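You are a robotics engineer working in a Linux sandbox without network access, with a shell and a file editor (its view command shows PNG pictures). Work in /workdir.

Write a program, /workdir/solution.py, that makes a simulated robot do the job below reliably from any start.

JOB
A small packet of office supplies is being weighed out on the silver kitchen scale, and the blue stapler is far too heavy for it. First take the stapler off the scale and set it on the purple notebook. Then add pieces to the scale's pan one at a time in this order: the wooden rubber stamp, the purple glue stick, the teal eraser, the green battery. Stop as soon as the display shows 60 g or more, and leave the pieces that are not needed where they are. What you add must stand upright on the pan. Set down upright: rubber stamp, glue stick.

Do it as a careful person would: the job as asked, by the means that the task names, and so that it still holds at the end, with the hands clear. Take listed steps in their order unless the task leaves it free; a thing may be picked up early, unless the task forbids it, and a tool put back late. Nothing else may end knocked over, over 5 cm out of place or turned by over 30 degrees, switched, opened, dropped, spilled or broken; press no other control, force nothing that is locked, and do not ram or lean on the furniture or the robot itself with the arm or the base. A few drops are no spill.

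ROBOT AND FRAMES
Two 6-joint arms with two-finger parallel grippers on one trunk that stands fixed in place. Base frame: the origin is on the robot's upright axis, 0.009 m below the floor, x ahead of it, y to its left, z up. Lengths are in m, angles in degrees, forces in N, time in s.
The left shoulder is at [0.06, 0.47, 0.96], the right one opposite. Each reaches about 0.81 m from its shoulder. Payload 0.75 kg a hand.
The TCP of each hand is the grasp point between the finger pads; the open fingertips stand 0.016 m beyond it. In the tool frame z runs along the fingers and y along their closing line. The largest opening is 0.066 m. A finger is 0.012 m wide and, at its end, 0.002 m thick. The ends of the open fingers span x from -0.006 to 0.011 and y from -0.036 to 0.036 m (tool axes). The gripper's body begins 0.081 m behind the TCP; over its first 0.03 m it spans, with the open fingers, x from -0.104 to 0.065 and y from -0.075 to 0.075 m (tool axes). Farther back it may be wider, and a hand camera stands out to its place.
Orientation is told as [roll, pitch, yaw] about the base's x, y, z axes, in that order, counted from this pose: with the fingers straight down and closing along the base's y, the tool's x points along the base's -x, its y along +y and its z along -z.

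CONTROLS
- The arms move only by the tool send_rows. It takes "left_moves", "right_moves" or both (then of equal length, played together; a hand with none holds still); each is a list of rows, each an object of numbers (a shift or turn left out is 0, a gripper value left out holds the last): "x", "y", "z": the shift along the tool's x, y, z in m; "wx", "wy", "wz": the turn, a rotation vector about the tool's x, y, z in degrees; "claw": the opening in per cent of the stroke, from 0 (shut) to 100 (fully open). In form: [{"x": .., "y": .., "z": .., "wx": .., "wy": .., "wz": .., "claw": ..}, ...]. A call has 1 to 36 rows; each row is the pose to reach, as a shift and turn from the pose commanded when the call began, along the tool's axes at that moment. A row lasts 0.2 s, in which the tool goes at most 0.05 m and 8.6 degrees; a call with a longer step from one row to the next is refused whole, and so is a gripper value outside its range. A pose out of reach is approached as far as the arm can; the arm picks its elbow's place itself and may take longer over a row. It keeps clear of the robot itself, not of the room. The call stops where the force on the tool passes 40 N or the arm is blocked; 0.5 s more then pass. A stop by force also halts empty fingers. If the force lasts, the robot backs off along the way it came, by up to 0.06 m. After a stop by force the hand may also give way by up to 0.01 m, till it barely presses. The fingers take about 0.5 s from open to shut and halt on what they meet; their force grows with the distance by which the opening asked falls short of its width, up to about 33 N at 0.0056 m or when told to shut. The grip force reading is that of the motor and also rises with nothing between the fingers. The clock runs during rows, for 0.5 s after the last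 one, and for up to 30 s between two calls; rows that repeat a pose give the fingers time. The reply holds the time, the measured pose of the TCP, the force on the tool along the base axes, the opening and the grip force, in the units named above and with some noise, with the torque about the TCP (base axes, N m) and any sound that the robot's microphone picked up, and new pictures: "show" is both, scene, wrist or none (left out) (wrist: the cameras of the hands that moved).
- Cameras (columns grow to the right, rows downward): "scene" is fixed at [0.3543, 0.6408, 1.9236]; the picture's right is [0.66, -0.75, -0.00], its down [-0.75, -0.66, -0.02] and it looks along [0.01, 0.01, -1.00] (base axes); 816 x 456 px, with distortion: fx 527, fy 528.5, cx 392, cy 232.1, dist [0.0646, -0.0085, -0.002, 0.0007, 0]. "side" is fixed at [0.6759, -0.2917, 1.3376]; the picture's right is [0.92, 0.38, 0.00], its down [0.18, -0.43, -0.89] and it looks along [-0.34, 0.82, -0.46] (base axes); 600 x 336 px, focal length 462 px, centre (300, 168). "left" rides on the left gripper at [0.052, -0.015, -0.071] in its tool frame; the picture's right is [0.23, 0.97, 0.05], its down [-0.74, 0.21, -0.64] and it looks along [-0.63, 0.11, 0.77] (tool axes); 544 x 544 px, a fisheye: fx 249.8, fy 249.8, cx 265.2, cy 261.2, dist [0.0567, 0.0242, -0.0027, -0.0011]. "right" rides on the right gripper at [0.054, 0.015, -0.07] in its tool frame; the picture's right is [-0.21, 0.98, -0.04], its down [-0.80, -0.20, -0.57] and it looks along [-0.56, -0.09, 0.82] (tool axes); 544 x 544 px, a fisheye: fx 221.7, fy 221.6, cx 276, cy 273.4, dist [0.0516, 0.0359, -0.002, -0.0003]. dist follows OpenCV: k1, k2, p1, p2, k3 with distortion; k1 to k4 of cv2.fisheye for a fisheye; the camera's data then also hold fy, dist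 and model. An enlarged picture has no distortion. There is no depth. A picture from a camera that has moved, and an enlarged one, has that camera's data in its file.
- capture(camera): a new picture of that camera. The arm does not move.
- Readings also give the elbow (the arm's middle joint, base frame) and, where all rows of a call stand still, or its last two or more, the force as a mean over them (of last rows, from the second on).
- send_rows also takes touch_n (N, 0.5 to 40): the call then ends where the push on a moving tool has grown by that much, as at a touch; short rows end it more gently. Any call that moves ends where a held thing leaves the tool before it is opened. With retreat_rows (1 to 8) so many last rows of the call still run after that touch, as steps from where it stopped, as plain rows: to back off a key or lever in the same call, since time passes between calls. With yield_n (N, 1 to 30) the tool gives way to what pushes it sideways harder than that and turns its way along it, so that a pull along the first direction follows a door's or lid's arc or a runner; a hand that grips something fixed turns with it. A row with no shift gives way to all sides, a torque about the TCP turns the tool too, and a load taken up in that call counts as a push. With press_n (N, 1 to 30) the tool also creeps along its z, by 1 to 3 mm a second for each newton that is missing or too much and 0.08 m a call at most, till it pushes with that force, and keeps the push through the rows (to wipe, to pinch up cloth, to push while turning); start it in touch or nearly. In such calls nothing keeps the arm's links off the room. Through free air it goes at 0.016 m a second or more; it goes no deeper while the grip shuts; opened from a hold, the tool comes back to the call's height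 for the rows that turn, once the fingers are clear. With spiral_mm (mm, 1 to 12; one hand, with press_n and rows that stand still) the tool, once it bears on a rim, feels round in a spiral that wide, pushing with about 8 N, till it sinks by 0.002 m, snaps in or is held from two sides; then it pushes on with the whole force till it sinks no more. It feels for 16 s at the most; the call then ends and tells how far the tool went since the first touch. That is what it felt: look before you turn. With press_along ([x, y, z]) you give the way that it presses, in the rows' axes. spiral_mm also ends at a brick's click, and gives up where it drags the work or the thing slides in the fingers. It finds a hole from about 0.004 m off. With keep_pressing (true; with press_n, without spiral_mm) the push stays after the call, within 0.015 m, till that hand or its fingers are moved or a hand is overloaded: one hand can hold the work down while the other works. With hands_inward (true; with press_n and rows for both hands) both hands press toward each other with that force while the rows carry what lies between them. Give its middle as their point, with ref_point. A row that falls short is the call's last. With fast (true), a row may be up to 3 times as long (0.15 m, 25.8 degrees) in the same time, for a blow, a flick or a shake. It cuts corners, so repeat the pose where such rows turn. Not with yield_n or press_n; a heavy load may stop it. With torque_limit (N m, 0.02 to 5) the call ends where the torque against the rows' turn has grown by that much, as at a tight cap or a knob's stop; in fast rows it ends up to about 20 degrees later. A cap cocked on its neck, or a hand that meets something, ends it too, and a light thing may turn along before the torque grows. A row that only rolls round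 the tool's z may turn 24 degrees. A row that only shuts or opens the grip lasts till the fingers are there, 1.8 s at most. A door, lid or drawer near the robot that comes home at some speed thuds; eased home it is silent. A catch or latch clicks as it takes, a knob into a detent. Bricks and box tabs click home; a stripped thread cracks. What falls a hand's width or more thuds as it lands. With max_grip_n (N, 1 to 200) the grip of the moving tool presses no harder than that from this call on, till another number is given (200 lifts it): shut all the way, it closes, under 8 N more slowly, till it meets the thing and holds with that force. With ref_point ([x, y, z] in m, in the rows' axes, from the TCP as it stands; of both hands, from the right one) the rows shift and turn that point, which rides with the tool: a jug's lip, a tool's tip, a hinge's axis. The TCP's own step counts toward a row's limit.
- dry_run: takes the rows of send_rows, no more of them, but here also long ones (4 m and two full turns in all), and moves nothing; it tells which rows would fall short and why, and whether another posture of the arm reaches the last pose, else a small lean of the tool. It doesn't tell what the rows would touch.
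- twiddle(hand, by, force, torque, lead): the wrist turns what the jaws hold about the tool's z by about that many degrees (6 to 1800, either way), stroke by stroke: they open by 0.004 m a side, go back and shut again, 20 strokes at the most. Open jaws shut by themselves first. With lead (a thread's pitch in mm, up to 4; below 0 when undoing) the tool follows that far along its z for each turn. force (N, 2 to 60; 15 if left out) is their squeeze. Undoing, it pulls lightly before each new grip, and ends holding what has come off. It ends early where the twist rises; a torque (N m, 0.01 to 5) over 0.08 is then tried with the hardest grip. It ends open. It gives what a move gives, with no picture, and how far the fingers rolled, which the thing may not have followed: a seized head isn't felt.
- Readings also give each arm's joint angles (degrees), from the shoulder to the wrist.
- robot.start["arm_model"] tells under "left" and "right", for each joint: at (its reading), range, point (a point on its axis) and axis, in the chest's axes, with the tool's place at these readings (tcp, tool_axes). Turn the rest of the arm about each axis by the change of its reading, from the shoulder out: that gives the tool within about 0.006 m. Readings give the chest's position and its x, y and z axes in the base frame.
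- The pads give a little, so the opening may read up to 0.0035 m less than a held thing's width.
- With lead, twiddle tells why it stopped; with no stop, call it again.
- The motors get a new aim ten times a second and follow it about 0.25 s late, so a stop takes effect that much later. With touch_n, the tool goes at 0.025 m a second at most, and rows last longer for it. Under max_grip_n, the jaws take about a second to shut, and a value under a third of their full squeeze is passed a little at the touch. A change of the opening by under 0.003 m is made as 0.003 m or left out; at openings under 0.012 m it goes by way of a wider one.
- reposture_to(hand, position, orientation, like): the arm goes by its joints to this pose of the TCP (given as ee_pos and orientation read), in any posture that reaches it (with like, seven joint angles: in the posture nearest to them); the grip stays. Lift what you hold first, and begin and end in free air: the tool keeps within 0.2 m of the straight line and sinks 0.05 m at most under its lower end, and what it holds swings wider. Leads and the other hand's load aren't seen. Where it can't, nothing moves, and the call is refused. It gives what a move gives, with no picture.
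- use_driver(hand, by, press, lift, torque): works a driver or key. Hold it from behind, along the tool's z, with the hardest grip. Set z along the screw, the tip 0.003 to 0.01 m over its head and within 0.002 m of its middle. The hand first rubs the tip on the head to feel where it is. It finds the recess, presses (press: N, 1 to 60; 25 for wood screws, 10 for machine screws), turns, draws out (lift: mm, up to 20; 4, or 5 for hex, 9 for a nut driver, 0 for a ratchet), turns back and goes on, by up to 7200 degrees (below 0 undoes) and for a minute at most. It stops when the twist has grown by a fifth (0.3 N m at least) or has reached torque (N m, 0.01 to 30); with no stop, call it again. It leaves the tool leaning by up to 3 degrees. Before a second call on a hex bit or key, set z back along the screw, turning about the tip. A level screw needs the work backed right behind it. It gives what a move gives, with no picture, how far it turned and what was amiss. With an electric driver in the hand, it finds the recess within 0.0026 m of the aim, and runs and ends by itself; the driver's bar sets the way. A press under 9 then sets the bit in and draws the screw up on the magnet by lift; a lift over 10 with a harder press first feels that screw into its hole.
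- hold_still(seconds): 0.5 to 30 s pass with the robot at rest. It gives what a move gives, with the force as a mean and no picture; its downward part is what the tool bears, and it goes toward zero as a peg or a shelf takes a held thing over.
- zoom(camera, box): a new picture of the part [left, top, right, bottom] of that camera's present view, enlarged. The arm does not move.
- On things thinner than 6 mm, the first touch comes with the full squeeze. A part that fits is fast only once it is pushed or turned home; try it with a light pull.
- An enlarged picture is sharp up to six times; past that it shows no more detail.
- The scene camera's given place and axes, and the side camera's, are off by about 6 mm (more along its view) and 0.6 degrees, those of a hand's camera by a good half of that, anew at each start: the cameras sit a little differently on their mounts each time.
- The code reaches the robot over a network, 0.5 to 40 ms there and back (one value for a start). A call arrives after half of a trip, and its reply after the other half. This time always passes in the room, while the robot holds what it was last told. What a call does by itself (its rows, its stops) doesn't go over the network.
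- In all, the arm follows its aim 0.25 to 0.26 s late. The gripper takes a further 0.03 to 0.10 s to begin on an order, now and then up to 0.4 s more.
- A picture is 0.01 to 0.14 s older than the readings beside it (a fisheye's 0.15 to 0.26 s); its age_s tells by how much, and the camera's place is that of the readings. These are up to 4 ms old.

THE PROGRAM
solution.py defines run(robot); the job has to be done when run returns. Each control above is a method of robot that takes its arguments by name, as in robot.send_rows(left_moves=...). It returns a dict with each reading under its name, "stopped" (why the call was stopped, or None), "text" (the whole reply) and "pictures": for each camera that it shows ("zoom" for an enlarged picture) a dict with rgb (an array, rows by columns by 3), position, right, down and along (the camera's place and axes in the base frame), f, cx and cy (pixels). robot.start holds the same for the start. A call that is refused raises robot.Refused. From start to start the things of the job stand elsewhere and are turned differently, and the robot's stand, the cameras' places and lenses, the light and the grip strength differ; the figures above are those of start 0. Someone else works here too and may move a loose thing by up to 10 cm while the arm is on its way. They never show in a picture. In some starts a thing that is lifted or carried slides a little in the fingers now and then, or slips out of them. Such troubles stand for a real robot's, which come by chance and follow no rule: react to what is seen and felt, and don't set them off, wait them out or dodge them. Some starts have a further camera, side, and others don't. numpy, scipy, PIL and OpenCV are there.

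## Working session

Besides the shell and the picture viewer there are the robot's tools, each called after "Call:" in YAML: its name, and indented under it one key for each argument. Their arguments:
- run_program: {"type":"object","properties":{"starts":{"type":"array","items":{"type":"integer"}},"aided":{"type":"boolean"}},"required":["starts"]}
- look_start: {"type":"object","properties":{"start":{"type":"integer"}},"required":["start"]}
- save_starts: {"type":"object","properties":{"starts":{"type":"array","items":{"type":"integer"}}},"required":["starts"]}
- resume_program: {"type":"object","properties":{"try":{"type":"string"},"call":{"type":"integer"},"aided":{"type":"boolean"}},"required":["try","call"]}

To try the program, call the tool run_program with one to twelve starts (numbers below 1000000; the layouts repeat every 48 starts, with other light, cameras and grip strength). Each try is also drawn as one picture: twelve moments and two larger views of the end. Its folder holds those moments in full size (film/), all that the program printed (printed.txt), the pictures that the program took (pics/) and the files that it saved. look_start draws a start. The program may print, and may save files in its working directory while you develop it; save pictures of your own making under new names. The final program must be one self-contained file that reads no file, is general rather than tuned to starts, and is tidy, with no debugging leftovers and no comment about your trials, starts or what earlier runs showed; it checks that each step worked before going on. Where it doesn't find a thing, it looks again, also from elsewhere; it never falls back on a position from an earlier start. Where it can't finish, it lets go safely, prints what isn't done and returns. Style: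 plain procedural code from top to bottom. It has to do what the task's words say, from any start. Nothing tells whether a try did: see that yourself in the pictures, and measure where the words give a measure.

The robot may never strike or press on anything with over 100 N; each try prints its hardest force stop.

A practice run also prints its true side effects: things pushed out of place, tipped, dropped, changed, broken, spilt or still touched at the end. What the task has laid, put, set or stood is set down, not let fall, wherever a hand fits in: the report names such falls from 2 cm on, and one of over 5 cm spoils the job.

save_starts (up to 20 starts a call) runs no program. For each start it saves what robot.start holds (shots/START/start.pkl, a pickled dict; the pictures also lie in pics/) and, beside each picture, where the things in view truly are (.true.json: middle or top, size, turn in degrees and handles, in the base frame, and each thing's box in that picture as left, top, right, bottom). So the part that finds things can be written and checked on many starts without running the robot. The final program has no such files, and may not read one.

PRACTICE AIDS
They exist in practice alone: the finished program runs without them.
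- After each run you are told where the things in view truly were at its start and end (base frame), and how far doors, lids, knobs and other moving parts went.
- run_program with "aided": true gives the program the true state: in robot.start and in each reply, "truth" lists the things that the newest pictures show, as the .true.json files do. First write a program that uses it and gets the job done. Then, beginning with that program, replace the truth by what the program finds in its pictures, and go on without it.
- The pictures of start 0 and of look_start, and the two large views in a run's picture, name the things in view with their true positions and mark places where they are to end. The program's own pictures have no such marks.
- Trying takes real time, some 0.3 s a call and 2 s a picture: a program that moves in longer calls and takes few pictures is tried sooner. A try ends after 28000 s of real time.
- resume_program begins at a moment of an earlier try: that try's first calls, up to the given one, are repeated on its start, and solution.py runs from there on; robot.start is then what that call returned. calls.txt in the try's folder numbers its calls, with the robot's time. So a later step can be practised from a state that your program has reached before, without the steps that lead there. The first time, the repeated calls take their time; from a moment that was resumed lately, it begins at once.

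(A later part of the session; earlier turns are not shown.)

```bash
cd /workdir && cat src/40_fit.py src/50_arm.py
```

```text
# ---------------------------------------------------------------- colours and outline fitting

FAINT = ["white", "trim", "cap wall"]


def ramp(values, low, high):
    return np.clip((values - low) / (high - low), 0, 1).astype(np.float32)


def commonest(colours):
    """The colour in the densest cluster of hues."""
    colours = colours[::max(1, len(colours) // 600)]
    close = np.linalg.norm(colours[:, None, 1:] - colours[None, :, 1:], axis=2) < 0.05
    return np.median(colours[close[close.sum(1).argmax()]], 0)


def classify(view, desk, grey):
    """Gives the view a soft mask for each colour, from how desk and neutral grey look in it."""
    light = view["colours"][..., 0] - desk[0]
    red, blue = np.moveaxis(cv2.GaussianBlur(view["colours"], (0, 0), 0.6)[..., 1:] - grey[1:], -1, 0)
    desk_red, desk_blue = desk[1:] - grey[1:]
    hue, strength = np.degrees(np.arctan2(blue, red)), np.hypot(red, blue)
    off_desk = np.hypot(red - desk_red, blue - desk_blue)
    masks = {name: ramp(np.abs(wrap(hue - middle)), width + 8, width - 4) * ramp(strength, 0.5 * least, 1.2 * least)
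             for name, middle, width, least in [("purple", 52, 38, 0.17), ("blue", 137, 25, 0.11),
                                                ("teal", 180, 14, 0.2), ("green", 214, 20, 0.18),
                                                ("wood", -54, 24, 0.25), ("display", 214, 35, 0.05)]}
    masks["wood"] *= ramp(red - desk_red - 0.3 * (blue - desk_blue), 0.05, 0.13)
    masks["blue"] *= ramp(strength - 0.1 * light, 0.16, 0.22)
    masks["steel"] = masks["white"] = ramp(off_desk / (strength + off_desk + 1e-6), 0.4, 0.65) * ramp(strength, 0.2, 0.12)
    masks["trim"] = masks["cap top"] = masks["cap wall"] = masks["purple"]
    masks["black"] = ramp(light, -0.6, -1.0)
    masks["desk"] = ramp(off_desk / (strength + off_desk + 1e-6), 0.5, 0.38) * ramp(off_desk, 0.25, 0.17) * ramp(light, -1.2, -0.9)
    view.update(masks=masks, desk=desk, grey=grey, blurred={})


def mask_at(view, colours, pixels, blur=0):
    """The mask of each point's own colour at its pixels (points run along the first axis)."""
    values = np.zeros(pixels.shape[:-1], np.float32)
    for colour in set(colours):
        if (colour, blur) not in view["blurred"]:
            mask = view["masks"][colour]
            view["blurred"][colour, blur] = cv2.GaussianBlur(mask, (0, 0), blur) if blur else mask
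        values[colours == colour] = sample(view["blurred"][colour, blur], pixels[colours == colour])
    return values


def picture_motion(view, points, outward, pivot):
    """Pixels of outline points, their normals, and how they move with a shift and a turn about pivot."""
    pixels = project(view, points)
    by_shift = np.stack([(project(view, points + 1e-5 * axis) - pixels) / 1e-5 for axis in np.eye(3)], -1)
    by_turn = np.cross((points - pivot)[:, None], by_shift)
    tangent = unit(np.einsum("nij,nj->ni", by_shift, np.cross(points - view["pose"][:3, 3], outward)))
    return pixels, tangent[:, ::-1] * [1, -1], np.concatenate([by_shift, by_turn], -1)


def find_edges(view, pixels, normals, colours, reach):
    """The distance along each normal to the nearest clear edge of that colour, and how clear it is."""
    steps = np.arange(-reach - 3, reach + 4)
    lines = pixels[:, None] + normals[:, None] * steps[:, None]
    rgb = ndimage.gaussian_filter1d(sample(view["rgb"], lines).astype(float), 0.7, axis=1)
    mask = mask_at(view, colours, lines)
    change = rgb[:, 2:] - rgb[:, :-2]
    slope = np.linalg.norm(change - 0.5 * change.mean(2, keepdims=True), axis=2)[:, 1:-1]
    slope /= rgb.mean((1, 2))[:, None] + 10
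    floor = 0.25 * (np.isin(colours, FAINT)[:, None] + (colours == "cap top")[:, None] * mask[:, :-6])
    step = np.maximum((mask[:, :-6] + mask[:, 1:-5] - mask[:, 5:-1] - mask[:, 6:]) / 2, floor)
    before, here, after = slope[:, :-2], slope[:, 1:-1], slope[:, 2:]
    clear = (here >= before) * (here >= after) * here / (here + 0.06) * ramp(step, 0.05, 0.5)
    best = (clear * (1 - 0.35 * np.abs(steps[3:-3]) / reach)).argmax(1)
    at = np.arange(len(best)), best
    fine = (after[at] - before[at]) / (4 * here[at] - 2 * after[at] - 2 * before[at] + 1e-9)
    return best - reach + np.clip(fine, -0.5, 0.5), clear[at]


def search(view, bodies, screens, pivot, spread):
    """A wide random search for the motion (in units of spread) that lays the outlines on their colours."""
    points, outward, colours = outline(view, bodies, screens)
    if len(points) < 8:
        return np.zeros(6)
    pixels, normals, motion = picture_motion(view, points, outward, pivot)
    motion = motion @ spread
    random = np.random.default_rng(0)
    mean, root = np.zeros(6), np.eye(6) * 1.3
    for blur in (8, 8, 4, 4, 2, 2):
        tries = mean + random.normal(size=(400, 6)) @ root.T
        moved = pixels[:, None] + np.swapaxes(motion @ tries.T, 1, 2)
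        gap = normals[:, None] * (blur + 1)
        contrast = mask_at(view, colours, moved - gap, blur) - mask_at(view, colours, moved + gap, blur)
        best = tries[np.argsort(0.003 * (tries ** 2).sum(1) - contrast.mean(0))[:40]]
        mean, root = best.mean(0), np.linalg.cholesky(np.cov(best.T) * 1.5 + 1e-4 * np.eye(6))
    return mean


def fit(view, bodies, screens, pivot, spread, wide=False):
    """The common motion of the bodies that lays their outlines on the picture's edges.

    The columns of spread are the motions (shift, then turn about pivot) that count as one standard deviation.
    """
    amount = search(view, bodies, screens, pivot, spread) if wide else np.zeros(6)
    for reach in (10, 6, 4, 3):
        move = nudge(spread @ amount, pivot)
        points, outward, colours = outline(view, [(shape, move @ pose) for shape, pose in bodies], screens)
        if len(points) < 8:
            break
        pixels, normals, motion = picture_motion(view, points, outward, apply(move, pivot))
        distance, clear = find_edges(view, pixels, normals, colours, reach)
        rows = np.einsum("ni,nij->nj", normals, motion) @ spread
        change = np.zeros(6)
        for width in (reach, reach / 2, reach / 3, reach / 3):
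            weights = clear / (1 + ((distance - rows @ change) / width) ** 2) ** 2 / 4
            change = np.linalg.solve(rows.T * weights @ rows + np.eye(6), rows.T @ (weights * distance) - amount)
        amount += change
    return nudge(spread @ amount, pivot)


def agreement(view, bodies, screens=(), faint=0.0):
    """The share of the visible outline that lies on an edge of its colour; faint is the weight of pale parts."""
    points, outward, colours = outline(view, bodies, screens)
    weights = np.where(np.isin(colours, FAINT), faint, 1.0)
    if weights.sum() < 6:
        return 0.0
    pixels, normals, _ = picture_motion(view, points, outward, np.zeros(3))
    allowed = np.clip(0.001 * view["f"] / np.linalg.norm(points - view["pose"][:3, 3], axis=1), 0.5, 4) + 0.8
    distance, clear = find_edges(view, pixels, normals, colours, int(allowed.max()) + 2)
    return float(np.average((np.abs(distance) < allowed) & (clear > 0.2), weights=weights))


def spread_of(shift_mm, turn_degrees, axes=np.eye(3)):
    sizes = np.r_[np.ones(3) * shift_mm / 1000, np.radians(np.ones(3) * turn_degrees)]
    return np.kron(np.eye(2), axes) * sizes


# ---------------------------------------------------------------- arms

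SHOULDERS = {"left": np.array([0.06, 0.47, 0.96]), "right": np.array([0.06, -0.47, 0.96])}
UPPER_ARM, FOREARM, WRIST_TO_TCP = 0.3059, 0.30, 0.20
FULL_OPENING = 0.066
LOADS = {"stapler": 0.2, "stamp": 0.04, "glue stick": 0.04}
SUNK = np.array([0, 1, 0.6, 0, 0, 0])
ROW_KEYS = ("x", "y", "z", "wx", "wy", "wz")


def hand_pose(point, yaw=0.0, lean=0.0):
    """The tool at a point, its fingers leaning from straight down toward the direction yaw."""
    return shift(*point) @ turn("z", yaw) @ turn("y", 180 - lean)


def wrist_of(hand, poses):
    return poses[..., :3, 3] - WRIST_TO_TCP * poses[..., :3, 2] - SHOULDERS[hand]


def joints_for(hand, poses):
    """Waist, shoulder, elbow and the three wrist angles (degrees) for one tool pose or many."""
    wrist = wrist_of(hand, poses)
    x, y, z = np.moveaxis(wrist, -1, 0)
    elbow = np.arccos(np.clip(((wrist ** 2).sum(-1) - UPPER_ARM ** 2 - FOREARM ** 2) / (2 * UPPER_ARM * FOREARM), -1, 1))
    waist = np.arctan2(y, x)
    shoulder = np.arctan2(np.hypot(x, y), z) - np.arctan2(FOREARM * np.sin(elbow), UPPER_ARM + FOREARM * np.cos(elbow))
    forearm = (Rotation.from_rotvec(np.multiply.outer(waist, UP))
               * Rotation.from_rotvec(np.multiply.outer(shoulder + elbow, [0, 1, 0]))).as_matrix()
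    rest = np.swapaxes(forearm, -1, -2) @ poses[..., :3, :3]
    return np.degrees(np.stack([waist, shoulder, elbow, np.arctan2(rest[..., 1, 2], rest[..., 0, 2]),
                                np.arccos(np.clip(rest[..., 2, 2], -1, 1)),
                                np.arctan2(rest[..., 2, 1], -rest[..., 2, 0])], -1))


def pose_for(hand, joints):
    return (shift(*SHOULDERS[hand]) @ turn("z", joints[0]) @ turn("y", joints[1]) @ shift(z=UPPER_ARM)
            @ turn("y", joints[2]) @ shift(z=FOREARM) @ turn("z", joints[3]) @ turn("y", joints[4])
            @ turn("z", joints[5]) @ shift(z=WRIST_TO_TCP))


def lag(joints, sense, load):
    """How far each soft joint trails its aim (degrees), from weight and from friction against its last motion."""
    lever = (UPPER_ARM * np.sin(np.radians(joints[1])) + FOREARM * np.sin(np.radians(joints[1] + joints[2]))) / 0.6
    weight = np.array([0, -lever * (1.85 + 2.8 * load), -0.27, 0, 0, 0])
    friction = np.array([0.15, lever * (1.4 + 2.1 * load), 0.47, 0.13, 0.28, 0.19])
    return weight + 0.85 * friction * sense


def aim_for(hand, arm, joints, bias):
    """The command under which the arm comes to rest at these joint angles."""
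    return pose_for(hand, joints + lag(joints, arm["sense"], arm["load"]) + bias[0]) @ bias[1]


def guess_aim(hand, arm):
    arm["aim"] = aim_for(hand, arm, joints_for(hand, arm["pose"]), (np.zeros(6), np.eye(4)))


def bias_of(hand, arm):
    """What the lag leaves unexplained of the present command: in the arm's joints, and at the tool."""
    joints = joints_for(hand, arm["pose"])
    lead = (joints_for(hand, arm["aim"]) - joints - lag(joints, arm["sense"], arm["load"])) * [1, 1, 1, 0, 0, 0]
    return lead, inverse(aim_for(hand, arm, joints, (lead, np.eye(4)))) @ arm["aim"]


def note(job, reply):
    """Keeps the readings of a reply."""
    for hand in SHOULDERS:
        if hand + "_ee_pos" in reply:
            axes = Rotation.from_euler("xyz", reply[hand + "_orientation"], degrees=True).as_matrix()
            job[hand]["pose"] = frame(axes, reply[hand + "_ee_pos"]) @ turn("y", 180)
            job[hand]["opening"] = reply[hand + "_opening"]


def send(job, hand, aims, claw=None, **options):
    """Sends a hand through commanded poses. Tells whether it got through without a stop."""
    arm, steps = job[hand], []
    for before, aim in zip([arm["aim"]] + aims, aims):
        gap = difference(before, aim)
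        count = int(max(np.linalg.norm(gap[:3]) / 0.045, np.degrees(np.linalg.norm(gap[3:])) / 7)) + 1
        steps += [between(before, aim, (index + 1) / count) for index in range(count)]
    while steps:
        rows = []
        for aim in steps[:36]:
            gap = difference(np.eye(4), inverse(arm["aim"]) @ aim)
            if np.linalg.norm(gap[3:]) > 1.6:
                break
            rows.append(dict(zip(ROW_KEYS, np.r_[gap[:3], np.degrees(gap[3:])].tolist())))
            if claw is not None:
                rows[-1]["claw"] = claw
        reply = job["robot"].send_rows(**{hand + "_moves": rows}, **options)
        note(job, reply)
        miss = difference(arm["pose"], steps[len(rows) - 1])
        if reply["stopped"] or "out of reach" in reply["text"] or np.linalg.norm(miss[3:]) > 0.2:
            arm["sense"] = SUNK
            guess_aim(hand, arm)
            return False
        arm["aim"], steps = steps[len(rows) - 1], steps[len(rows):]
    return True


def glide(job, hand, goals, step):
    """Moves the tool, as its motors read it, in straight lines through the goals, leading each joint by its lag."""
    arm, aims = job[hand], []
    joints, bias = joints_for(hand, arm["pose"]), bias_of(hand, arm)
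    arm["load"] = LOADS.get(arm["holds"], 0.0)
    for before, goal in zip([arm["pose"]] + goals, goals):
        gap = difference(before, goal)
        count = int(max(np.linalg.norm(gap[:3]), 0.2 * np.linalg.norm(gap[3:])) / step) + 1
        for index in range(count):
            wanted = joints_for(hand, between(before, goal, (index + 1) / count))
            arm["sense"] = np.clip(arm["sense"] + (wanted - joints) / 0.06, -1, 1)
            aims.append(aim_for(hand, arm, wanted, bias))
            joints = wanted
    return send(job, hand, aims + aims[-1:])


def move(job, hand, goals, step, tolerance):
    """Glides through the goals and corrects what is left at the last one. Tells whether it got there."""
    left = np.inf
    for _ in range(4):
        if not glide(job, hand, goals, step):
            return False
        gap = difference(job[hand]["pose"], goals[-1])
        before, left, goals = left, max(np.linalg.norm(gap[:3]), np.linalg.norm(gap[3:]) / 8), goals[-1:]
        if left < tolerance or (left > 0.005 and abs(left - before) < 0.15 * before):
            break
    return left < tolerance + 0.005


def swing(job, hand, goal):
    """Takes the empty hand to a goal on an arc round its shoulder, high over the desk."""
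    ends = [job[hand]["pose"], goal]
    ends = [shift(z=max(0.0, job["level"] + 0.19 - pose[2, 3])) @ pose for pose in ends]
    first, last = (joints_for(hand, pose) for pose in ends)
    way = []
    for share in np.linspace(0, 1, 7):
        waist = turn("z", first[0] + share * (last[0] - first[0]))
        axes = (waist @ between(turn("z", -first[0]) @ ends[0], turn("z", -last[0]) @ ends[1], share))[:3, :3]
        wrist = SHOULDERS[hand] + wrist_of(hand, pose_for(hand, first + share * (last - first)))
        way.append(frame(axes, wrist + WRIST_TO_TCP * axes[:, 2]))
    return move(job, hand, way + [goal], step=0.03, tolerance=0.008)


def grip(job, hand, claw, newtons=200):
    return send(job, hand, [job[hand]["aim"]] * 4, claw=claw, max_grip_n=newtons)
```

```bash
cd /workdir && cat src/60_find.py src/70_plan.py
```

```text
# ---------------------------------------------------------------- finding things

CELL = 0.005
PLAN_CORNER = np.array([-0.1, -1.35])
PLAN_SIZE = np.array([220, 540])
PLAN = PLAN_CORNER + CELL * np.moveaxis(np.indices(PLAN_SIZE), 0, -1)
TRUNK, TRUNK_TOP = (PLAN[..., 0] < 0.185) & (np.abs(PLAN[..., 1]) < 0.605), 0.835
WORKSPACE = (PLAN[..., 0] > 0.18) & (np.hypot(PLAN[..., 0] - 0.06, np.abs(PLAN[..., 1]) - 0.47) < 0.85)


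def cells_of(points):
    return np.clip(np.rint((points[..., :2] - PLAN_CORNER) / CELL), 0, PLAN_SIZE - 1).astype(np.int32)


def at_height(places, height):
    return np.concatenate([places, np.full(places.shape[:-1] + (1,), height)], -1)


def shadow(eye, points, height):
    """Where the lines from the eye through the points meet a level plane."""
    return eye[:2] + (points - eye)[..., :2] * (height - eye[2]) / np.minimum((points - eye)[..., 2:], -0.01)


def bodies_of(job, without=()):
    return [(SHAPES[name], pose) for name, pose in job["things"].items() if name not in without]


def level_under(job, name, points):
    """The height of the top that a thing would rest on at each of the points."""
    levels = np.full(points.shape[:-1], job["level"])
    for support in SUPPORTS:
        if name not in SUPPORTS and support in job["things"]:
            size = SHAPES[support][0]["points"].max(0)
            over = (np.abs(apply(inverse(job["things"][support]), points)[..., :2]) < size[:2] - 0.003).all(-1)
            levels = np.where(over, job["level"] + size[2], levels)
    return levels


def slopes_near(job, name, place):
    """No slope, and near an edge of the scale or the notebook also that of a thing which leans over it."""
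    tops = level_under(job, name, place + 0.055 * COMPASS)
    leaning = nudge(np.r_[0, 0, 0, 0.4 * np.cross(unit(tops @ COMPASS), UP)], np.zeros(3))
    return [np.eye(4), leaning] if np.ptp(tops) else [np.eye(4)]


def settled(job, name, pose, eye):
    """A pose, tipped and moved along the line of sight till the thing rests on the tops and edges below it."""
    points = solid_points(name)
    for _ in range(14):
        middle = apply(pose, points.mean(0))
        tipped = [pose] + [nudge(np.r_[0, 0, 0, 0.04 * axis], middle) @ pose for axis in COMPASS]
        rises = [(level_under(job, name, spots) - spots[:, 2]).max() for spots in (apply(each, points) for each in tipped)]
        best = int(np.argmin(rises)) if min(rises) < rises[0] - 0.0001 else 0
        pose = shift(*rises[best] * (eye - middle) / (eye - middle)[2]) @ tipped[best]
        if best == 0 and abs(rises[0]) < 0.001:
            break
    return pose


def likely_places(job, view, name):
    """The middles of the patches in a view that have a thing's main colour and about its size."""
    main = SHAPES[name][0]
    height = job["level"] + main["middle"][2]
    pixels = project(view, at_height(PLAN, height))
    mask = sample(view["masks"][main["colour"]], pixels) * in_picture(view, pixels)
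    if name == "scale":
        mask = np.maximum(mask, sample(view["masks"]["blue"], pixels))
    if name == "glue stick" and "notebook" in job["things"]:
        ground = at_height(shadow(view["pose"][:3, 3], at_height(PLAN, height), job["level"]), job["level"])
        mask *= (np.abs(apply(inverse(job["things"]["notebook"]), ground)[..., :2]) > (0.084, 0.115)).any(-1)
    size = 0.4 * np.sqrt(np.prod(np.sort(np.ptp(main["points"], axis=0))[1:])) / CELL
    blobs = (cv2.GaussianBlur(mask, (0, 0), size) - cv2.GaussianBlur(mask, (0, 0), 1.8 * size)) * WORKSPACE
    if name != "scale" and "scale" in job["things"]:
        blobs *= ramp(np.linalg.norm(PLAN - job["things"]["scale"][:2, 3], axis=2), 0.6, 0.35)
    peaks = (blobs == ndimage.maximum_filter(blobs, int(3 * size) + 5)) & (blobs > 0.03)
    return at_height(PLAN[peaks][np.argsort(-blobs[peaks])[:5]], height)


def votes_for(view, colour, pixels):
    """How much each pixel speaks for or against a part of that colour lying there."""
    mask = sample(view["masks"][colour], pixels)
    if colour == "white":
        return 0.15 * (mask - max(0.4, np.percentile(mask, 70)))
    if colour == "steel":
        mask = np.maximum(mask, sample(view["masks"]["blue"], pixels))
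    return np.maximum(mask - 0.4, -0.1 if colour == "cap wall" else -0.4)


def guesses(job, view, name, place):
    """The poses near a place whose coloured silhouettes best cover those colours in the view."""
    shape, eye = SHAPES[name], view["pose"][:3, 3]
    span = np.ptp(np.vstack([piece["points"] for piece in shape]), axis=0).max()
    cell, half, play = span / 60, 75, 25
    patch = place[:2] + cell * (np.moveaxis(np.indices([2 * (half + play) + 1] * 2), 0, -1) - half - play)
    pixels = project(view, at_height(patch, place[2]))
    colours = sorted({piece["colour"] for piece in shape} - {None})
    votes = [votes_for(view, colour, pixels) * in_picture(view, pixels) for colour in colours]
    found, level = [], level_under(job, name, place)
    for rest, slope in product(RESTS[name], slopes_near(job, name, place)):
        tried = []
        for yaw in range(0, 360, 10):
            pose = shift(z=level) @ slope @ turn("z", yaw) @ rest
            middle = apply(pose, shape[0]["middle"])
            pose[:2, 3] += shadow(eye, place, middle[2]) - middle[:2]
            drawn = np.zeros([2 * half + 1] * 2, np.uint8)
            for piece in sorted(shape, key=lambda piece: round(apply(pose, piece["middle"])[2], 4)):
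                corners = np.rint((shadow(eye, apply(pose, piece["points"]), place[2]) - place[:2]) / cell + half)
                cv2.fillConvexPoly(drawn, cv2.convexHull(corners[:, ::-1].astype(np.int32)),
                                   ([None] + colours).index(piece["colour"]))
            score = sum(cv2.matchTemplate(vote, np.float32(drawn == index + 1), cv2.TM_CCORR)
                        for index, vote in enumerate(votes))
            pose[:2, 3] += cell * (np.array(np.unravel_index(score.argmax(), score.shape)) - play)
            tried.append((score.max(), pose))
        best = int(np.argmax([score for score, _ in tried]))
        found += [tried[best], tried[best - 18]]
    most = max(score for score, _ in found)
    return [(score / most, pose) for score, pose in found if score > 0.7 * most]


def refine(view, name, pose, screens, play_mm, height_mm=0):
    """Shifts and turns a thing on its top till its outline fits. Gives the pose and how well it agrees."""
    spread = spread_of((play_mm, play_mm, height_mm), (0, 0, 2 * play_mm))
    pose = fit(view, [(SHAPES[name], pose)], screens, pose[:3, 3], spread, wide=not height_mm) @ pose
    return pose, agreement(view, [(SHAPES[name], pose)], screens, faint=0.3)


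def match(job, view, name, place):
    """The best fitting pose of a thing near a place, and how well it agrees with the view."""
    screens, fits = bodies_of(job, without=[name]), [(0.0, None, 0.0)]
    for cover, pose in guesses(job, view, name, place):
        pose, score = refine(view, name, pose, screens, 3)
        for _ in range(0 if name in SUPPORTS else 2):
            resting = settled(job, name, pose, view["pose"][:3, 3])
            if np.abs(resting - pose).max() > 1e-4:
                pose, score = refine(view, name, resting, screens, 3)
        whole = agreement(view, [(SHAPES[name], pose)], screens, faint=1.0)
        fits.append((whole + 2 * cover - 0.1 * (tilt(pose) > 45), pose, (score + whole) / 2))
    return max(fits, key=lambda result: result[0])[1:]


def colours_at(view, points):
    pixels = project(view, points)
    return sample(cv2.GaussianBlur(view["colours"], (0, 0), 1.5), pixels)[in_picture(view, pixels)]


def scene_view(job, picture):
    """The view of the overhead camera, its colours judged against the desk and the robot's own grey."""
    view = make_view(picture, "scene")
    middle = shadow(view["pose"][:3, 3], apply(view["pose"], UP), job["level"])
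    ahead = colours_at(view, at_height(PLAN[WORKSPACE & (np.linalg.norm(PLAN - middle, axis=2) < 0.45)], job["level"]))
    ahead = ahead[ahead[:, 0] > np.percentile(ahead[:, 0], 75) - 0.7]
    warmth = ahead[:, 1] - 2 * ahead[:, 2]
    desk = commonest(ahead[warmth > np.median(warmth)])
    trunk = colours_at(view, at_height(PLAN[TRUNK], TRUNK_TOP))
    classify(view, desk, commonest(trunk) if len(trunk) > 100 else desk + [0, -0.07, 0.28])
    return view


# ---------------------------------------------------------------- planning

PAN = shift(y=0.018, z=0.018)
PAN_HALF = np.array([0.073, 0.070])
COVER = shift(z=0.013)
COVER_HALF = np.array([0.074, 0.105])
PAD = shift(x=-0.003)
CLEARANCE, LOOK_HEIGHT = 0.018, 0.11
HOPELESS = 30.0

# Points on the open hand in the tool's axes (mm), each with the room that it needs below it.
HAND_POINTS = np.array(
    [(x, y, 15, 1) for x in (-1, 9) for y in (-35, -17, 17, 35)]
    + [(x, y, -25, 5) for x in (-17, 17) for y in (-49, -25, 25, 49)]
    + [(x, y, -60, 10) for x in (-30, 26) for y in (-58, 58)]
    + [(62, y, -62, 12) for y in (-22, 0, 22)]
    + [(x, y, -81, 12) for x in (-70, -35, 0, 35, 65) for y in (-75, -50, -25, 0, 25, 50, 75)]
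    + [(x, y, z, 12) for x in (-104, 65) for y in (-40, -13, 13, 40) for z in (-85, -111, -135)]
    + [(x, y, z, 12) for x in (-50, 50) for y in (-30, 0, 30) for z in (-160, -190, -220)]) / 1000


def grasps_of(name, lying):
    """The tool's poses on a thing with their costs, and the turns of the thing that are alike to the fingers."""
    if name == "stapler":
        grasps = [(hand_pose((0, -0.0003 * lean, 0.032 if lying else 0.042), 90 + askew, lean) @ PAD, abs(askew) / 8)
                  for lean in (0, 15, 25, 35, 43, 50, 56) for askew in (-14, -7, 0, 7, 14)]
        if lying:
            return [(inverse(rest) @ turn("z", end) @ grasp, 2 * cost)
                    for rest in RESTS[name][1:] for end in (0, 180) for grasp, cost in grasps], (0,)
        return grasps, (0, 180)
    if name == "eraser":
        return [(hand_pose((-0.0002 * lean, 0, 0.019 - 0.00005 * lean), 0, lean) @ PAD, 0)
                for lean in (0, 15, 25, 35, 42)], (0, 180)
    height = {"stamp": 0.058, "glue stick": 0.066, "battery": 0.042}[name]
    yaws, alike = (range(0, 180, 30), (0, 180)) if name == "stamp" else ((0,), range(0, 360, 15))
    leans, backs = (range(-130, 140, 10), (0.003, 0.011)) if lying else (range(0, 70, 10), (0.003,))
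    return [(hand_pose((0, 0, height), yaw, lean) @ shift(z=-back) @ PAD, 60 * back)
            for yaw in yaws for lean in leans for back in backs], alike


def footprint(points):
    covered = np.zeros(PLAN_SIZE, np.uint8)
    return cv2.fillConvexPoly(covered, cv2.convexHull(cells_of(points)[:, ::-1].copy()), 1) > 0


def height_maps(job, name):
    """The top of whatever stands round one thing, widened by a tight and by a generous margin."""
    heights = np.where(TRUNK, TRUNK_TOP, job["clutter"] + job["level"])
    for shape, pose in bodies_of(job, without=[name]):
        for piece in shape:
            points = apply(pose, piece["points"])
            heights = np.maximum(heights, footprint(points) * points[:, 2].max())
    own = ndimage.binary_dilation(footprint(apply(job["things"][name], box_points(name))))
    ground = level_under(job, name, at_height(PLAN, job["level"]))
    discs = [cv2.getStructuringElement(cv2.MORPH_ELLIPSE, (size, size)) for size in (5, 11)]
    return [np.where(own, ground, cv2.dilate(heights, disc)) for disc in discs]


def overlap(heights, poses, points):
    """How far the points, riding on each pose, reach below the tops of things."""
    places = points[:, :3] @ np.swapaxes(poses[:, :3, :3], 1, 2) + poses[:, None, :3, 3]
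    cells = cells_of(places)
    return (heights[cells[..., 0], cells[..., 1]] + points[:, 3] - places[..., 2]).max(1)


def crowding(maps, poses, points, weights):
    return sum(weight * np.interp(overlap(heights, poses, points), (0, 0.012, 0.06), (0, 1, 1.6))
               for heights, weight in zip(maps, weights))


def body_points(name, room):
    """Points spread through a thing's box, in the form of HAND_POINTS."""
    return np.insert(box_points(name), 3, room, axis=1)


def awkwardness(job, maps, hand, poses):
    """The cost of tool poses: for stretch, for joints near their ends, and for lack of room round the hand."""
    costs = np.full(len(poses), np.inf)
    wrists = wrist_of(hand, poses)
    reach = np.linalg.norm(wrists, axis=1)
    able = (reach < 0.58) & (np.hypot(*wrists[:, :2].T) > 0.15) & (poses[:, 2, 2] < -0.3) & (np.abs(poses[:, 2, 1]) < 0.6)
    if able.any():
        poses, reach, joints = poses[able], reach[able], np.abs(joints_for(hand, poses[able]))
        lean = np.degrees(np.arccos(np.clip(-poses[:, 2, 2], -1, 1)))
        costs[able] = (np.interp(reach, (0.17, 0.25, 0.48, 0.54, 0.56, 0.58), (3, 0, 0, 0.6, 1.5, 5))
                       + np.interp(lean, (0, 30, 45, 60, 72), (0, 0.15, 0.4, 1.2, 3))
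                       + np.interp(np.abs(poses[:, 2, 1]), (0.14, 0.2, 0.6), (0, 1, 3))
                       + np.interp(joints[:, 1], (73, 80), (0, 5))
                       + np.interp(joints[:, 3], (0, 100, 150, 170), (0, 0.3, 1.5, 99))
                       + np.interp(joints[:, 4], (5, 12, 22, 105, 118, 124), (99, 2, 0, 0, 2, 99))
                       + np.interp(joints[:, 5], (0, 150, 172), (0, 0.4, 99))
                       + crowding(maps, poses, HAND_POINTS, (12, 2))
                       + 99 * (overlap(np.full(PLAN_SIZE, job["level"]), poses, HAND_POINTS) > 0.004))
    return costs


def placings(job, maps, name, support):
    """Poses for a thing on the notebook, the scale's pan or the desk, with their costs."""
    now = job["things"][name]
    rests = [np.eye(4)]
    if tilt(now) > 45 and support != "scale":
        rests.append(max(RESTS[name], key=lambda rest: rest[2, :3] @ now[2, :3]))
    if support == "desk":
        spots = [shift(now[0, 3] + x, now[1, 3] + y, job["level"])
                 for x in np.arange(-0.33, 0.1, 0.03) for y in np.arange(-0.3, 0.31, 0.03)]
    else:
        top = job["things"][support] @ (PAN if support == "scale" else COVER)
        spots = [top @ shift(x, y) for x in np.linspace(-0.045, 0.045, 7) for y in np.linspace(-0.045, 0.045, 7)]
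    turns = np.array([turn("z", yaw) @ rest for rest in rests for yaw in range(0, 360, 15)])
    poses = (np.array(spots)[:, None] @ turns).reshape(-1, 4, 4)
    points = body_points(name, -0.002)
    cells = cells_of(np.linspace(now[:3, 3], poses[:, :3, 3], 30))
    costs = (crowding(maps, poses, points, (40, 2)) + 2 * np.linalg.norm(poses[:, :3, 3] - now[:3, 3], axis=1)
             + 10 * np.maximum(maps[1][cells[..., 0], cells[..., 1]].max(0) - job["level"] - 0.02, 0))
    if support == "desk":
        among = ConvexHull(np.vstack([apply(pose, shape[-1]["points"])[:, :2] for shape, pose in bodies_of(job)]))
        costs += 99 * ((poses[:, :2, 3] @ among.equations[:, :2].T + among.equations[:, 2]).max(1) > 0)
    else:
        local = inverse(top) @ poses
        extent = np.abs(points[:, :3] @ np.swapaxes(local[:, :2, :3], 1, 2) + local[:, None, :2, 3]).max(1)
        if support == "scale":
            costs += np.interp((extent - PAN_HALF).max(1), (-0.02, -0.01, -0.005, 0), (0, 0.3, 1, 99))
            costs += np.interp(np.hypot(*local[:, :2, 3].T), (0.03, 0.045, 0.065), (0, 0.5, 3))
            eye, display = job["eye"], apply(job["things"]["scale"], SHAPES["scale"][1]["middle"])
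            sight = display + np.linspace(0, points[:, 2].max(), 5)[:, None] * (eye - display) / (eye - display)[2]
            costs += 3 * (np.linalg.norm(poses[:, None, :2, 3] - sight[:, :2], axis=2).min(1) < 0.04)
            if name == "stamp" and "glue stick" in job["things"]:
                costs += 50 * (0.045 + local[:, :2, 3] @ unit((inverse(top) @ job["things"]["glue stick"])[:2, 3]))
        else:
            costs += 12 * np.hypot(*local[:, :2, 3].T) + np.interp((extent - COVER_HALF).max(1), (-0.012, 0.004, 0.02), (0, 1, 10))
    return poses[costs < 10], costs[costs < 10]


def turning(take, puts):
    """A cost that grows with the turn from one tool pose to each of the others."""
    return 0.3 * (3 - (puts[:, :3, :3] * take[:3, :3]).sum((1, 2)))


def cramp(hand, poses):
    """The cost of passing through tool poses: for the wrist's spin, and for coming near the arm's limits."""
    joints, wrists = joints_for(hand, poses), wrist_of(hand, poses)
    if np.linalg.norm(wrists, axis=1).max() > 0.587 or np.hypot(*wrists[:, :2].T).min() < 0.14:
        return np.inf
    return (np.abs(np.diff(joints[:, [3, 5]], axis=0)).sum() / 250 + 99 * (np.abs(joints[:, [3, 5]]).max() > 172)
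            + np.interp(joints[:, 4].min(), (6, 12, 20), (99, 1.5, 0)) + np.interp(joints[:, 4].max(), (118, 124), (0, 99)))


def raised(heights, poses, name, held):
    """Tool poses, lifted just so far that the hand and the held thing clear what is below them."""
    needed = np.maximum(overlap(heights, poses @ held, body_points(name, CLEARANCE)), overlap(heights, poses, HAND_POINTS))
    return np.array([shift(z=rise) for rise in ndimage.maximum_filter1d(needed, 5, mode="nearest")]) @ poses


def route(job, maps, name, hand, take, put):
    """The lowest easy way for the tool from take to put, round what stands between them, and its cost."""
    gap, held = difference(take, put), inverse(take) @ job["things"][name]
    shares = np.linspace(0, 1, int(max(np.linalg.norm(gap[:3]) / 0.012, np.linalg.norm(gap[3:]) / 0.08)) + 3)
    straight, aside = np.array([between(take, put, share) for share in shares]), unit(np.cross(UP, gap[:3]))
    down = np.array([shift(z=height) for height in np.linspace(LOOK_HEIGHT, 0, 6)])
    options = []
    for bow in np.linspace(-0.15, 0.15, 11):
        poses = np.array([shift(*(aside * bow * np.sin(np.pi * share))) for share in shares]) @ straight
        lifted = raised(maps[0], poses, name, held)
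        rises = (raised(maps[1], poses, name, held) + lifted - 2 * poses)[:, 2, 3] / 2 - CLEARANCE
        options.append((cramp(hand, np.concatenate([down @ take, lifted, down[::-1] @ put]))
                        + 15 * rises.max() + 15 * rises.mean() + 3 * abs(bow), poses))
    return min(options, key=lambda option: option[0])


def cheapest(job, maps, name, options, best):
    """The way that costs least with its route, of the best so far and options (cost, hand, take, put)."""
    for cost, hand, take, put in sorted(options, key=lambda option: option[0])[:40]:
        if cost + 0.5 < best["cost"]:
            extra, poses = route(job, maps, name, hand, take, put)
            if cost + extra < best["cost"]:
                best = {"cost": cost + extra, "hand": hand, "route": poses, "held": inverse(take) @ job["things"][name]}
    return best


def plan(job, name, support):
    """The best hand, grasp and route for a thing; only as far as the desk where no one grasp serves both ends."""
    maps = height_maps(job, name)
    grasps, alike = grasps_of(name, tilt(job["things"][name]) > 45)
    starts = np.array([job["things"][name] @ turn("z", yaw) for yaw in alike])
    goals, goal_costs = placings(job, maps, name, support)
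    if not len(goals):
        return None
    holds, options = [], []
    for hand in SHOULDERS:
        for grasp, extra in grasps:
            taking = awkwardness(job, maps, hand, starts @ grasp) + extra
            taking += sum(2.0 * (np.linalg.norm((starts @ grasp - pose) * [1, 1, 1, 10], axis=(1, 2)) < 0.3) for pose in job["missed"])
            setting = awkwardness(job, maps, hand, goals @ grasp) + goal_costs
            take = starts[taking.argmin()] @ grasp
            if min(taking.min(), setting.min()) < HOPELESS:
                holds.append((hand, grasp, take, taking.min(), setting.min() + extra))
                total = taking.min() + setting + turning(take, goals @ grasp)
                options.append((total.min(), hand, take, goals[total.argmin()] @ grasp))
    best = direct = cheapest(job, maps, name, options, {"cost": HOPELESS})
    stops, stop_costs = placings(job, maps, name, "desk") if best["cost"] > 6 else ([], [])
    if len(stops) and holds:
        halts = [awkwardness(job, maps, hand, stops @ grasp) for hand, grasp, *_ in holds]
        onward = np.min([halt + hold[4] for halt, hold in zip(halts, holds)], 0)
        options = []
        for halt, (hand, grasp, take, taking, _) in zip(halts, holds):
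            total = 3.5 * (1 + job["halted"].count(name)) + taking + halt + stop_costs + onward + turning(take, stops @ grasp)
            options.append((total.min(), hand, take, stops[total.argmin()] @ grasp))
        best = cheapest(job, maps, name, options, best)
    return dict(best, maps=maps, direct=best is direct) if best["cost"] < HOPELESS else None
```

```bash
cd /workdir && cat src/80_look.py src/85_display.py src/88_survey.py
```

```text
# ---------------------------------------------------------------- looking with a hand


def true_pose(arm):
    """Where the tool is among the things: its reading, put right by what its camera last saw."""
    return arm["offset"] @ arm["pose"] @ arm["twist"]


def as_read(arm, pose):
    return inverse(arm["offset"]) @ pose @ inverse(arm["twist"])


def hand_bodies(arm):
    """The fingers, then what they hold."""
    held = [(SHAPES[arm["holds"]], true_pose(arm) @ arm["held"])] if arm["holds"] else []
    return [(fingers(arm["opening"]), true_pose(arm))] + held


def plain_colour(view, points, screens):
    """The commonest colour of those points that are in plain view, or None."""
    eye = view["pose"][:3, 3]
    for shape, pose in screens:
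        for piece in shape:
            points = points[first_hit(piece, apply(inverse(pose), eye), apply(inverse(pose), points)) > 0.97]
    colours = colours_at(view, points) if len(points) else np.zeros((0, 3))
    colours = colours[(colours[:, 0] > 3.6) & (colours[:, 0] < 5.45)]
    return commonest(colours) if len(colours) > 60 else None


def hand_view(job, hand):
    """A picture of the hand's camera. The first one also settles how the camera sits, from the fingers in it."""
    arm = job[hand]
    view = make_view(job["robot"].capture(camera=hand)["pictures"][hand], hand)
    tool, screens = true_pose(arm), hand_bodies(arm)
    view["pose"] = tool @ arm.get("mount", inverse(arm["pose"]) @ view["pose"])
    bare = PLAN[job["bare"] & (np.linalg.norm(PLAN - tool[:2, 3], axis=2) < 0.25)]
    desk = plain_colour(view, at_height(bare, job["level"]), screens + bodies_of(job, without=[arm["holds"]]))
    arm["desk"] = arm.get("desk", job["scene"]["desk"]) if desk is None else desk
    classify(view, arm["desk"], arm["desk"] + job["scene"]["grey"] - job["scene"]["desk"])
    if "mount" not in arm:
        view["pose"] = inverse(fit(view, screens, [], view["pose"][:3, 3], spread_of(3, 0.3), wide=True)) @ view["pose"]
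        arm["mount"] = inverse(tool) @ view["pose"]
    return view


def look(job, hand, play_mm, play_degrees):
    """Takes a picture with the hand and learns from the things in it where the hand truly is."""
    arm = job[hand]
    view = hand_view(job, hand)
    tool, bodies, screens = true_pose(arm), bodies_of(job, without=[arm["holds"]]), hand_bodies(arm)
    view["score"], back = 0.35, np.eye(4)
    for wider, freer in ((1, 1), (1.5, 0.5), (0.5, 0.5), (1.5, 1.5), (0.7, 1.3)):
        spread = spread_of(wider * play_mm, freer * play_degrees * np.array([1, 1, 1.5]), tool[:3, :3])
        motion = fit(view, bodies, screens, tool[:3, 3], spread, wide=True)
        score = agreement(view, [(shape, motion @ pose) for shape, pose in bodies], screens, faint=0.3)
        if score > view["score"] + 0.05:
            view["score"], back = score, inverse(motion)
        if view["score"] > 0.8:
            break
    tool, view["pose"] = back @ tool, back @ view["pose"]
    arm["offset"] = shift(*(tool[:3, 3] - arm["pose"][:3, 3]))
    arm["twist"] = inverse(arm["offset"] @ arm["pose"]) @ tool
    return view


def sight(job, hand, view, name):
    """A standing thing's pose as the hand's camera sees it, or None if it is not where it was."""
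    screens = hand_bodies(job[hand]) + bodies_of(job, without=[name, job[hand]["holds"]])
    pose, score = refine(view, name, job["things"][name], screens, 2)
    return pose if score > 0.33 else None


def refit_held(job, hand, view):
    """Checks that the held thing still sits in the fingers as it did, and finds it anew if it has slid."""
    arm = job[hand]
    tool, (hand_body, (shape, before)) = true_pose(arm), hand_bodies(arm)
    unchanged = agreement(view, [(shape, before)], [hand_body])
    best = unchanged + 0.1
    for drop, swivel in ((0, 0), (0.008, 0), (0.003, 10), (0.003, -10), (0.016, 0), (0.024, 0), (0.032, 0)):
        if max(unchanged, best - 0.1) > min(arm["match"] - 0.12, 0.75):
            break
        pose = nudge(np.r_[-drop * UP, np.radians(swivel) * tool[:3, 1]], tool[:3, 3]) @ before
        for sideways in (0.1, 0.5):
            spread = spread_of((3, sideways, 3), (sideways, 4, sideways), tool[:3, :3])
            pose = fit(view, [(shape, pose)], [hand_body], tool[:3, 3], spread, wide=True) @ pose
        score = agreement(view, [(shape, pose)], [hand_body]) - 3 * drop
        if score > max(best, 0.48):
            best, arm["held"] = score, inverse(tool) @ pose
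    return unchanged, best


# ---------------------------------------------------------------- reading the display

# Each sign as pen strokes through points (column, row) of a 10 x 10 grid.
SIGNS = {"0": "40 11 04 05 18 49 59 88 95 94 81 50 40",
         "1": "11 50 59, 19 99",
         "2": "02 11 40 60 81 92 84 26 08 09 99",
         "3": "02 11 40 60 81 92 83 64 44, 64 85 97 88 59 39 18 07",
         "4": "79 70 60 06 07 96 97 06",
         "5": "80 10 04 24 43 63 84 96 88 59 39 18 07",
         "6": "82 71 50 21 04 06 18 49 69 88 96 84 63 43 05",
         "7": "00 90 81 45 39",
         "8": "44 13 02 11 40 50 81 92 83 54 15 07 18 49 59 88 97 85 44",
         "9": "07 18 49 78 95 93 81 50 30 11 03 14 35 55 93",
         "g": "90 97 88 59 39 18, 92 50 30 11 03 15 36 56 94"}


def lettering(grams):
    """How the display draws a weight, at two pixels to the mm."""
    digits, ink = str(grams), np.zeros((46, 106), np.uint8)
    places = [(digit, 24 * (index - len(digits) / 2) - 8, -4) for index, digit in enumerate(digits)]
    for sign, x, y in places + [("g", 12 * len(digits) + 4.5, 4)]:
        for stroke in SIGNS[sign].split(","):
            points = (np.array([list(point) for point in stroke.split()], float) - 4.5) * (1.76, 2.95) + (x, y)
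            points = points * (0.92 if grams > 99 else 1) + (53, 24)
            cv2.polylines(ink, [np.rint(16 * points).astype(np.int32)], False, 255, 4, cv2.LINE_AA, 4)
    return ink.astype(np.float32)


def strokes_in(image):
    return cv2.GaussianBlur(image, (0, 0), 1.3) - cv2.GaussianBlur(image, (0, 0), 5)


def read_display(view, scale, least):
    """The grams that the display of the scale at this pose shows (least or more), or None if that is not clear."""
    face = np.moveaxis(np.mgrid[-0.071:-0.101:60j, -0.03:0.03:120j][::-1], 0, -1)
    pixels = project(view, apply(scale, at_height(face, 0.0184)))
    dark = cv2.morphologyEx(sample(view["colours"][..., 0], pixels), cv2.MORPH_BLACKHAT, np.ones((13, 13)))
    scores = np.array([cv2.matchTemplate(strokes_in(dark), strokes_in(lettering(grams)), cv2.TM_CCOEFF_NORMED).max()
                       * (grams >= least) for grams in range(400)])
    clear = scores.max() > 0.6 and abs(scores[:ENOUGH].max() - scores[ENOUGH:].max()) > 0.015
    return int(scores.argmax()) if clear else None


# ---------------------------------------------------------------- surveying the desk

# Waist angles at which the folded right and left arm leave the overhead camera a clear view.
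PARKINGS = [(0, 15), (20, -80), (80, 15)]


def park(job):
    for hand, waist in zip(("right", "left"), PARKINGS[job["parking"]]):
        goal = shift(*SHOULDERS[hand]) @ turn("z", waist) @ hand_pose((0.24, 0, 0.1))
        for _ in range(2):
            if np.linalg.norm(difference(job[hand]["pose"], goal)[:3]) > 0.03:
                swing(job, hand, goal)
        guess_aim(hand, job[hand])


def zoomed(job, view, point, half):
    """An enlarged picture of what lies within half of a point in a view."""
    middle, size = project(view, point), half * view["f"] / np.linalg.norm(point - view["pose"][:3, 3])
    limits = np.array(view["rgb"].shape[1::-1])
    box = np.r_[np.clip(middle - size, 0, limits - 30), np.clip(middle + size, 30, limits)].astype(int).tolist()
    closer = make_view(job["robot"].zoom(camera=view["camera"], box=box)["pictures"]["zoom"])
    closer["pose"] = view["pose"] @ inverse(view["given"]) @ closer["given"]
    classify(closer, view["desk"], view["grey"])
    return closer


def find(job, view, name, expected=None):
    """Looks closely where a thing is expected and at its likely places in a view, and notes where it stands."""
    corners, places = box_points(name), list(likely_places(job, view, name))
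    if expected is not None:
        places.insert(0, apply(expected, SHAPES[name][0]["middle"]))
    best = 0.62 if name == "glue stick" else 0.45
    for place in places:
        closer = zoomed(job, view, place, 0.5 * np.linalg.norm(np.ptp(corners, axis=0)) + 0.03)
        pose, score = match(job, closer, name, place)
        if pose is None:
            continue
        if name == "scale" and "bare" not in job:
            pose, score = refine(closer, name, pose, [], 10, height_mm=20)
        score *= ramp(in_picture(view, project(view, apply(pose, corners))).mean(), 0.3, 0.7)
        if score > best:
            best, job["things"][name] = score, pose
            if score > 0.7 or (score > 0.55 and place is places[0]):
                break


def map_clutter(job, view):
    """Marks what is bare desk, and gives all that is neither desk nor a known thing a height to keep clear of."""
    known = np.zeros(view["rgb"].shape[:2], np.uint8)
    for shape, pose in bodies_of(job):
        corners = project(view, apply(pose, np.vstack([piece["points"] for piece in shape])))
        cv2.fillConvexPoly(known, cv2.convexHull(np.rint(corners).astype(np.int32)), 1)
    unknown = 1 - cv2.dilate(known, np.ones((9, 9)))
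    ground, above = (project(view, at_height(PLAN, job["level"] + height)) for height in (0.005, 0.05))
    other = (1 - view["masks"]["desk"]) * unknown
    low = ndimage.binary_opening(sample(other, ground) > 0.6, np.ones((2, 2)))
    tall = ndimage.binary_opening(ndimage.binary_closing(sample(other, above) > 0.6), np.ones((9, 9)))
    tall &= cv2.blur(sample(other * view["masks"]["black"], above), (21, 21)) > 0.04
    tall &= ~ndimage.binary_dilation(TRUNK, iterations=9)
    job["clutter"] = np.maximum(0.015 * low, 0.088 * tall)
    job["bare"] = (sample(view["masks"]["desk"] * unknown, ground) > 0.5) & in_picture(view, ground) & WORKSPACE


def view_from_hand(job, point):
    """Takes the better placed hand to where its camera sees a point on the desk, and gives that view."""
    maps, options = height_maps(job, "scale"), []
    for hand, shoulder in SHOULDERS.items():
        yaw, backs = bearing(point - shoulder), np.arange(0.06, 0.3, 0.03)
        poses = np.array([hand_pose((*point[:2], job["level"] + 0.17), yaw, 10) @ shift(x=back) for back in backs])
        poses[:, 2, 3] = job["level"] + 0.17
        costs = awkwardness(job, maps, hand, poses) + 10 * backs
        options.append((costs.min(), hand, poses[costs.argmin()]))
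    cost, hand, pose = min(options, key=lambda option: option[0])
    park(job)
    if cost < HOPELESS:
        swing(job, hand, pose)
    return look(job, hand, 8, 3)


def survey(job, needed):
    """Finds the things anew from overhead: with the arms parked otherwise, then with a hand, if one is missing."""
    first, expected = job["parking"], job["things"]
    for attempt in range(len(PARKINGS) + 1):
        job["parking"], job["things"] = (first + attempt) % len(PARKINGS), {}
        park(job)
        view = job["scene"] = scene_view(job, job["robot"].capture(camera="scene")["pictures"]["scene"])
        for name in SHAPES:
            find(job, view, name, expected.get(name))
            job["level"] = job["things"]["scale"][2, 3] if "scale" in job["things"] else job["level"]
        if "scale" in job["things"]:
            map_clutter(job, view)
        if set(needed) <= set(job["things"]):
            return True
    for x, y in ((0, 0), (0.2, -0.15), (0, -0.25), (-0.2, -0.1)) if "scale" in job["things"] else ():
        view = view_from_hand(job, apply(job["things"]["scale"], (x, y, 0)))
        for name in set(needed) - set(job["things"]):
            find(job, view, name)
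        if set(needed) <= set(job["things"]):
            return True
    return False


def weigh(job, least):
    """Reads the display from overhead, else with a hand. Gives None if it can't be read."""
    scale = job["things"]["scale"]
    display = apply(scale, SHAPES["scale"][1]["middle"])
    for aside in (None, None, 0.0, 0.05):
        park(job)
        view = job["scene"] if aside is None else view_from_hand(job, display + aside * scale[:3, 0])
        grams = read_display(zoomed(job, view, display, 0.045), scale, least)
        if grams is not None:
            return grams
    return None
```

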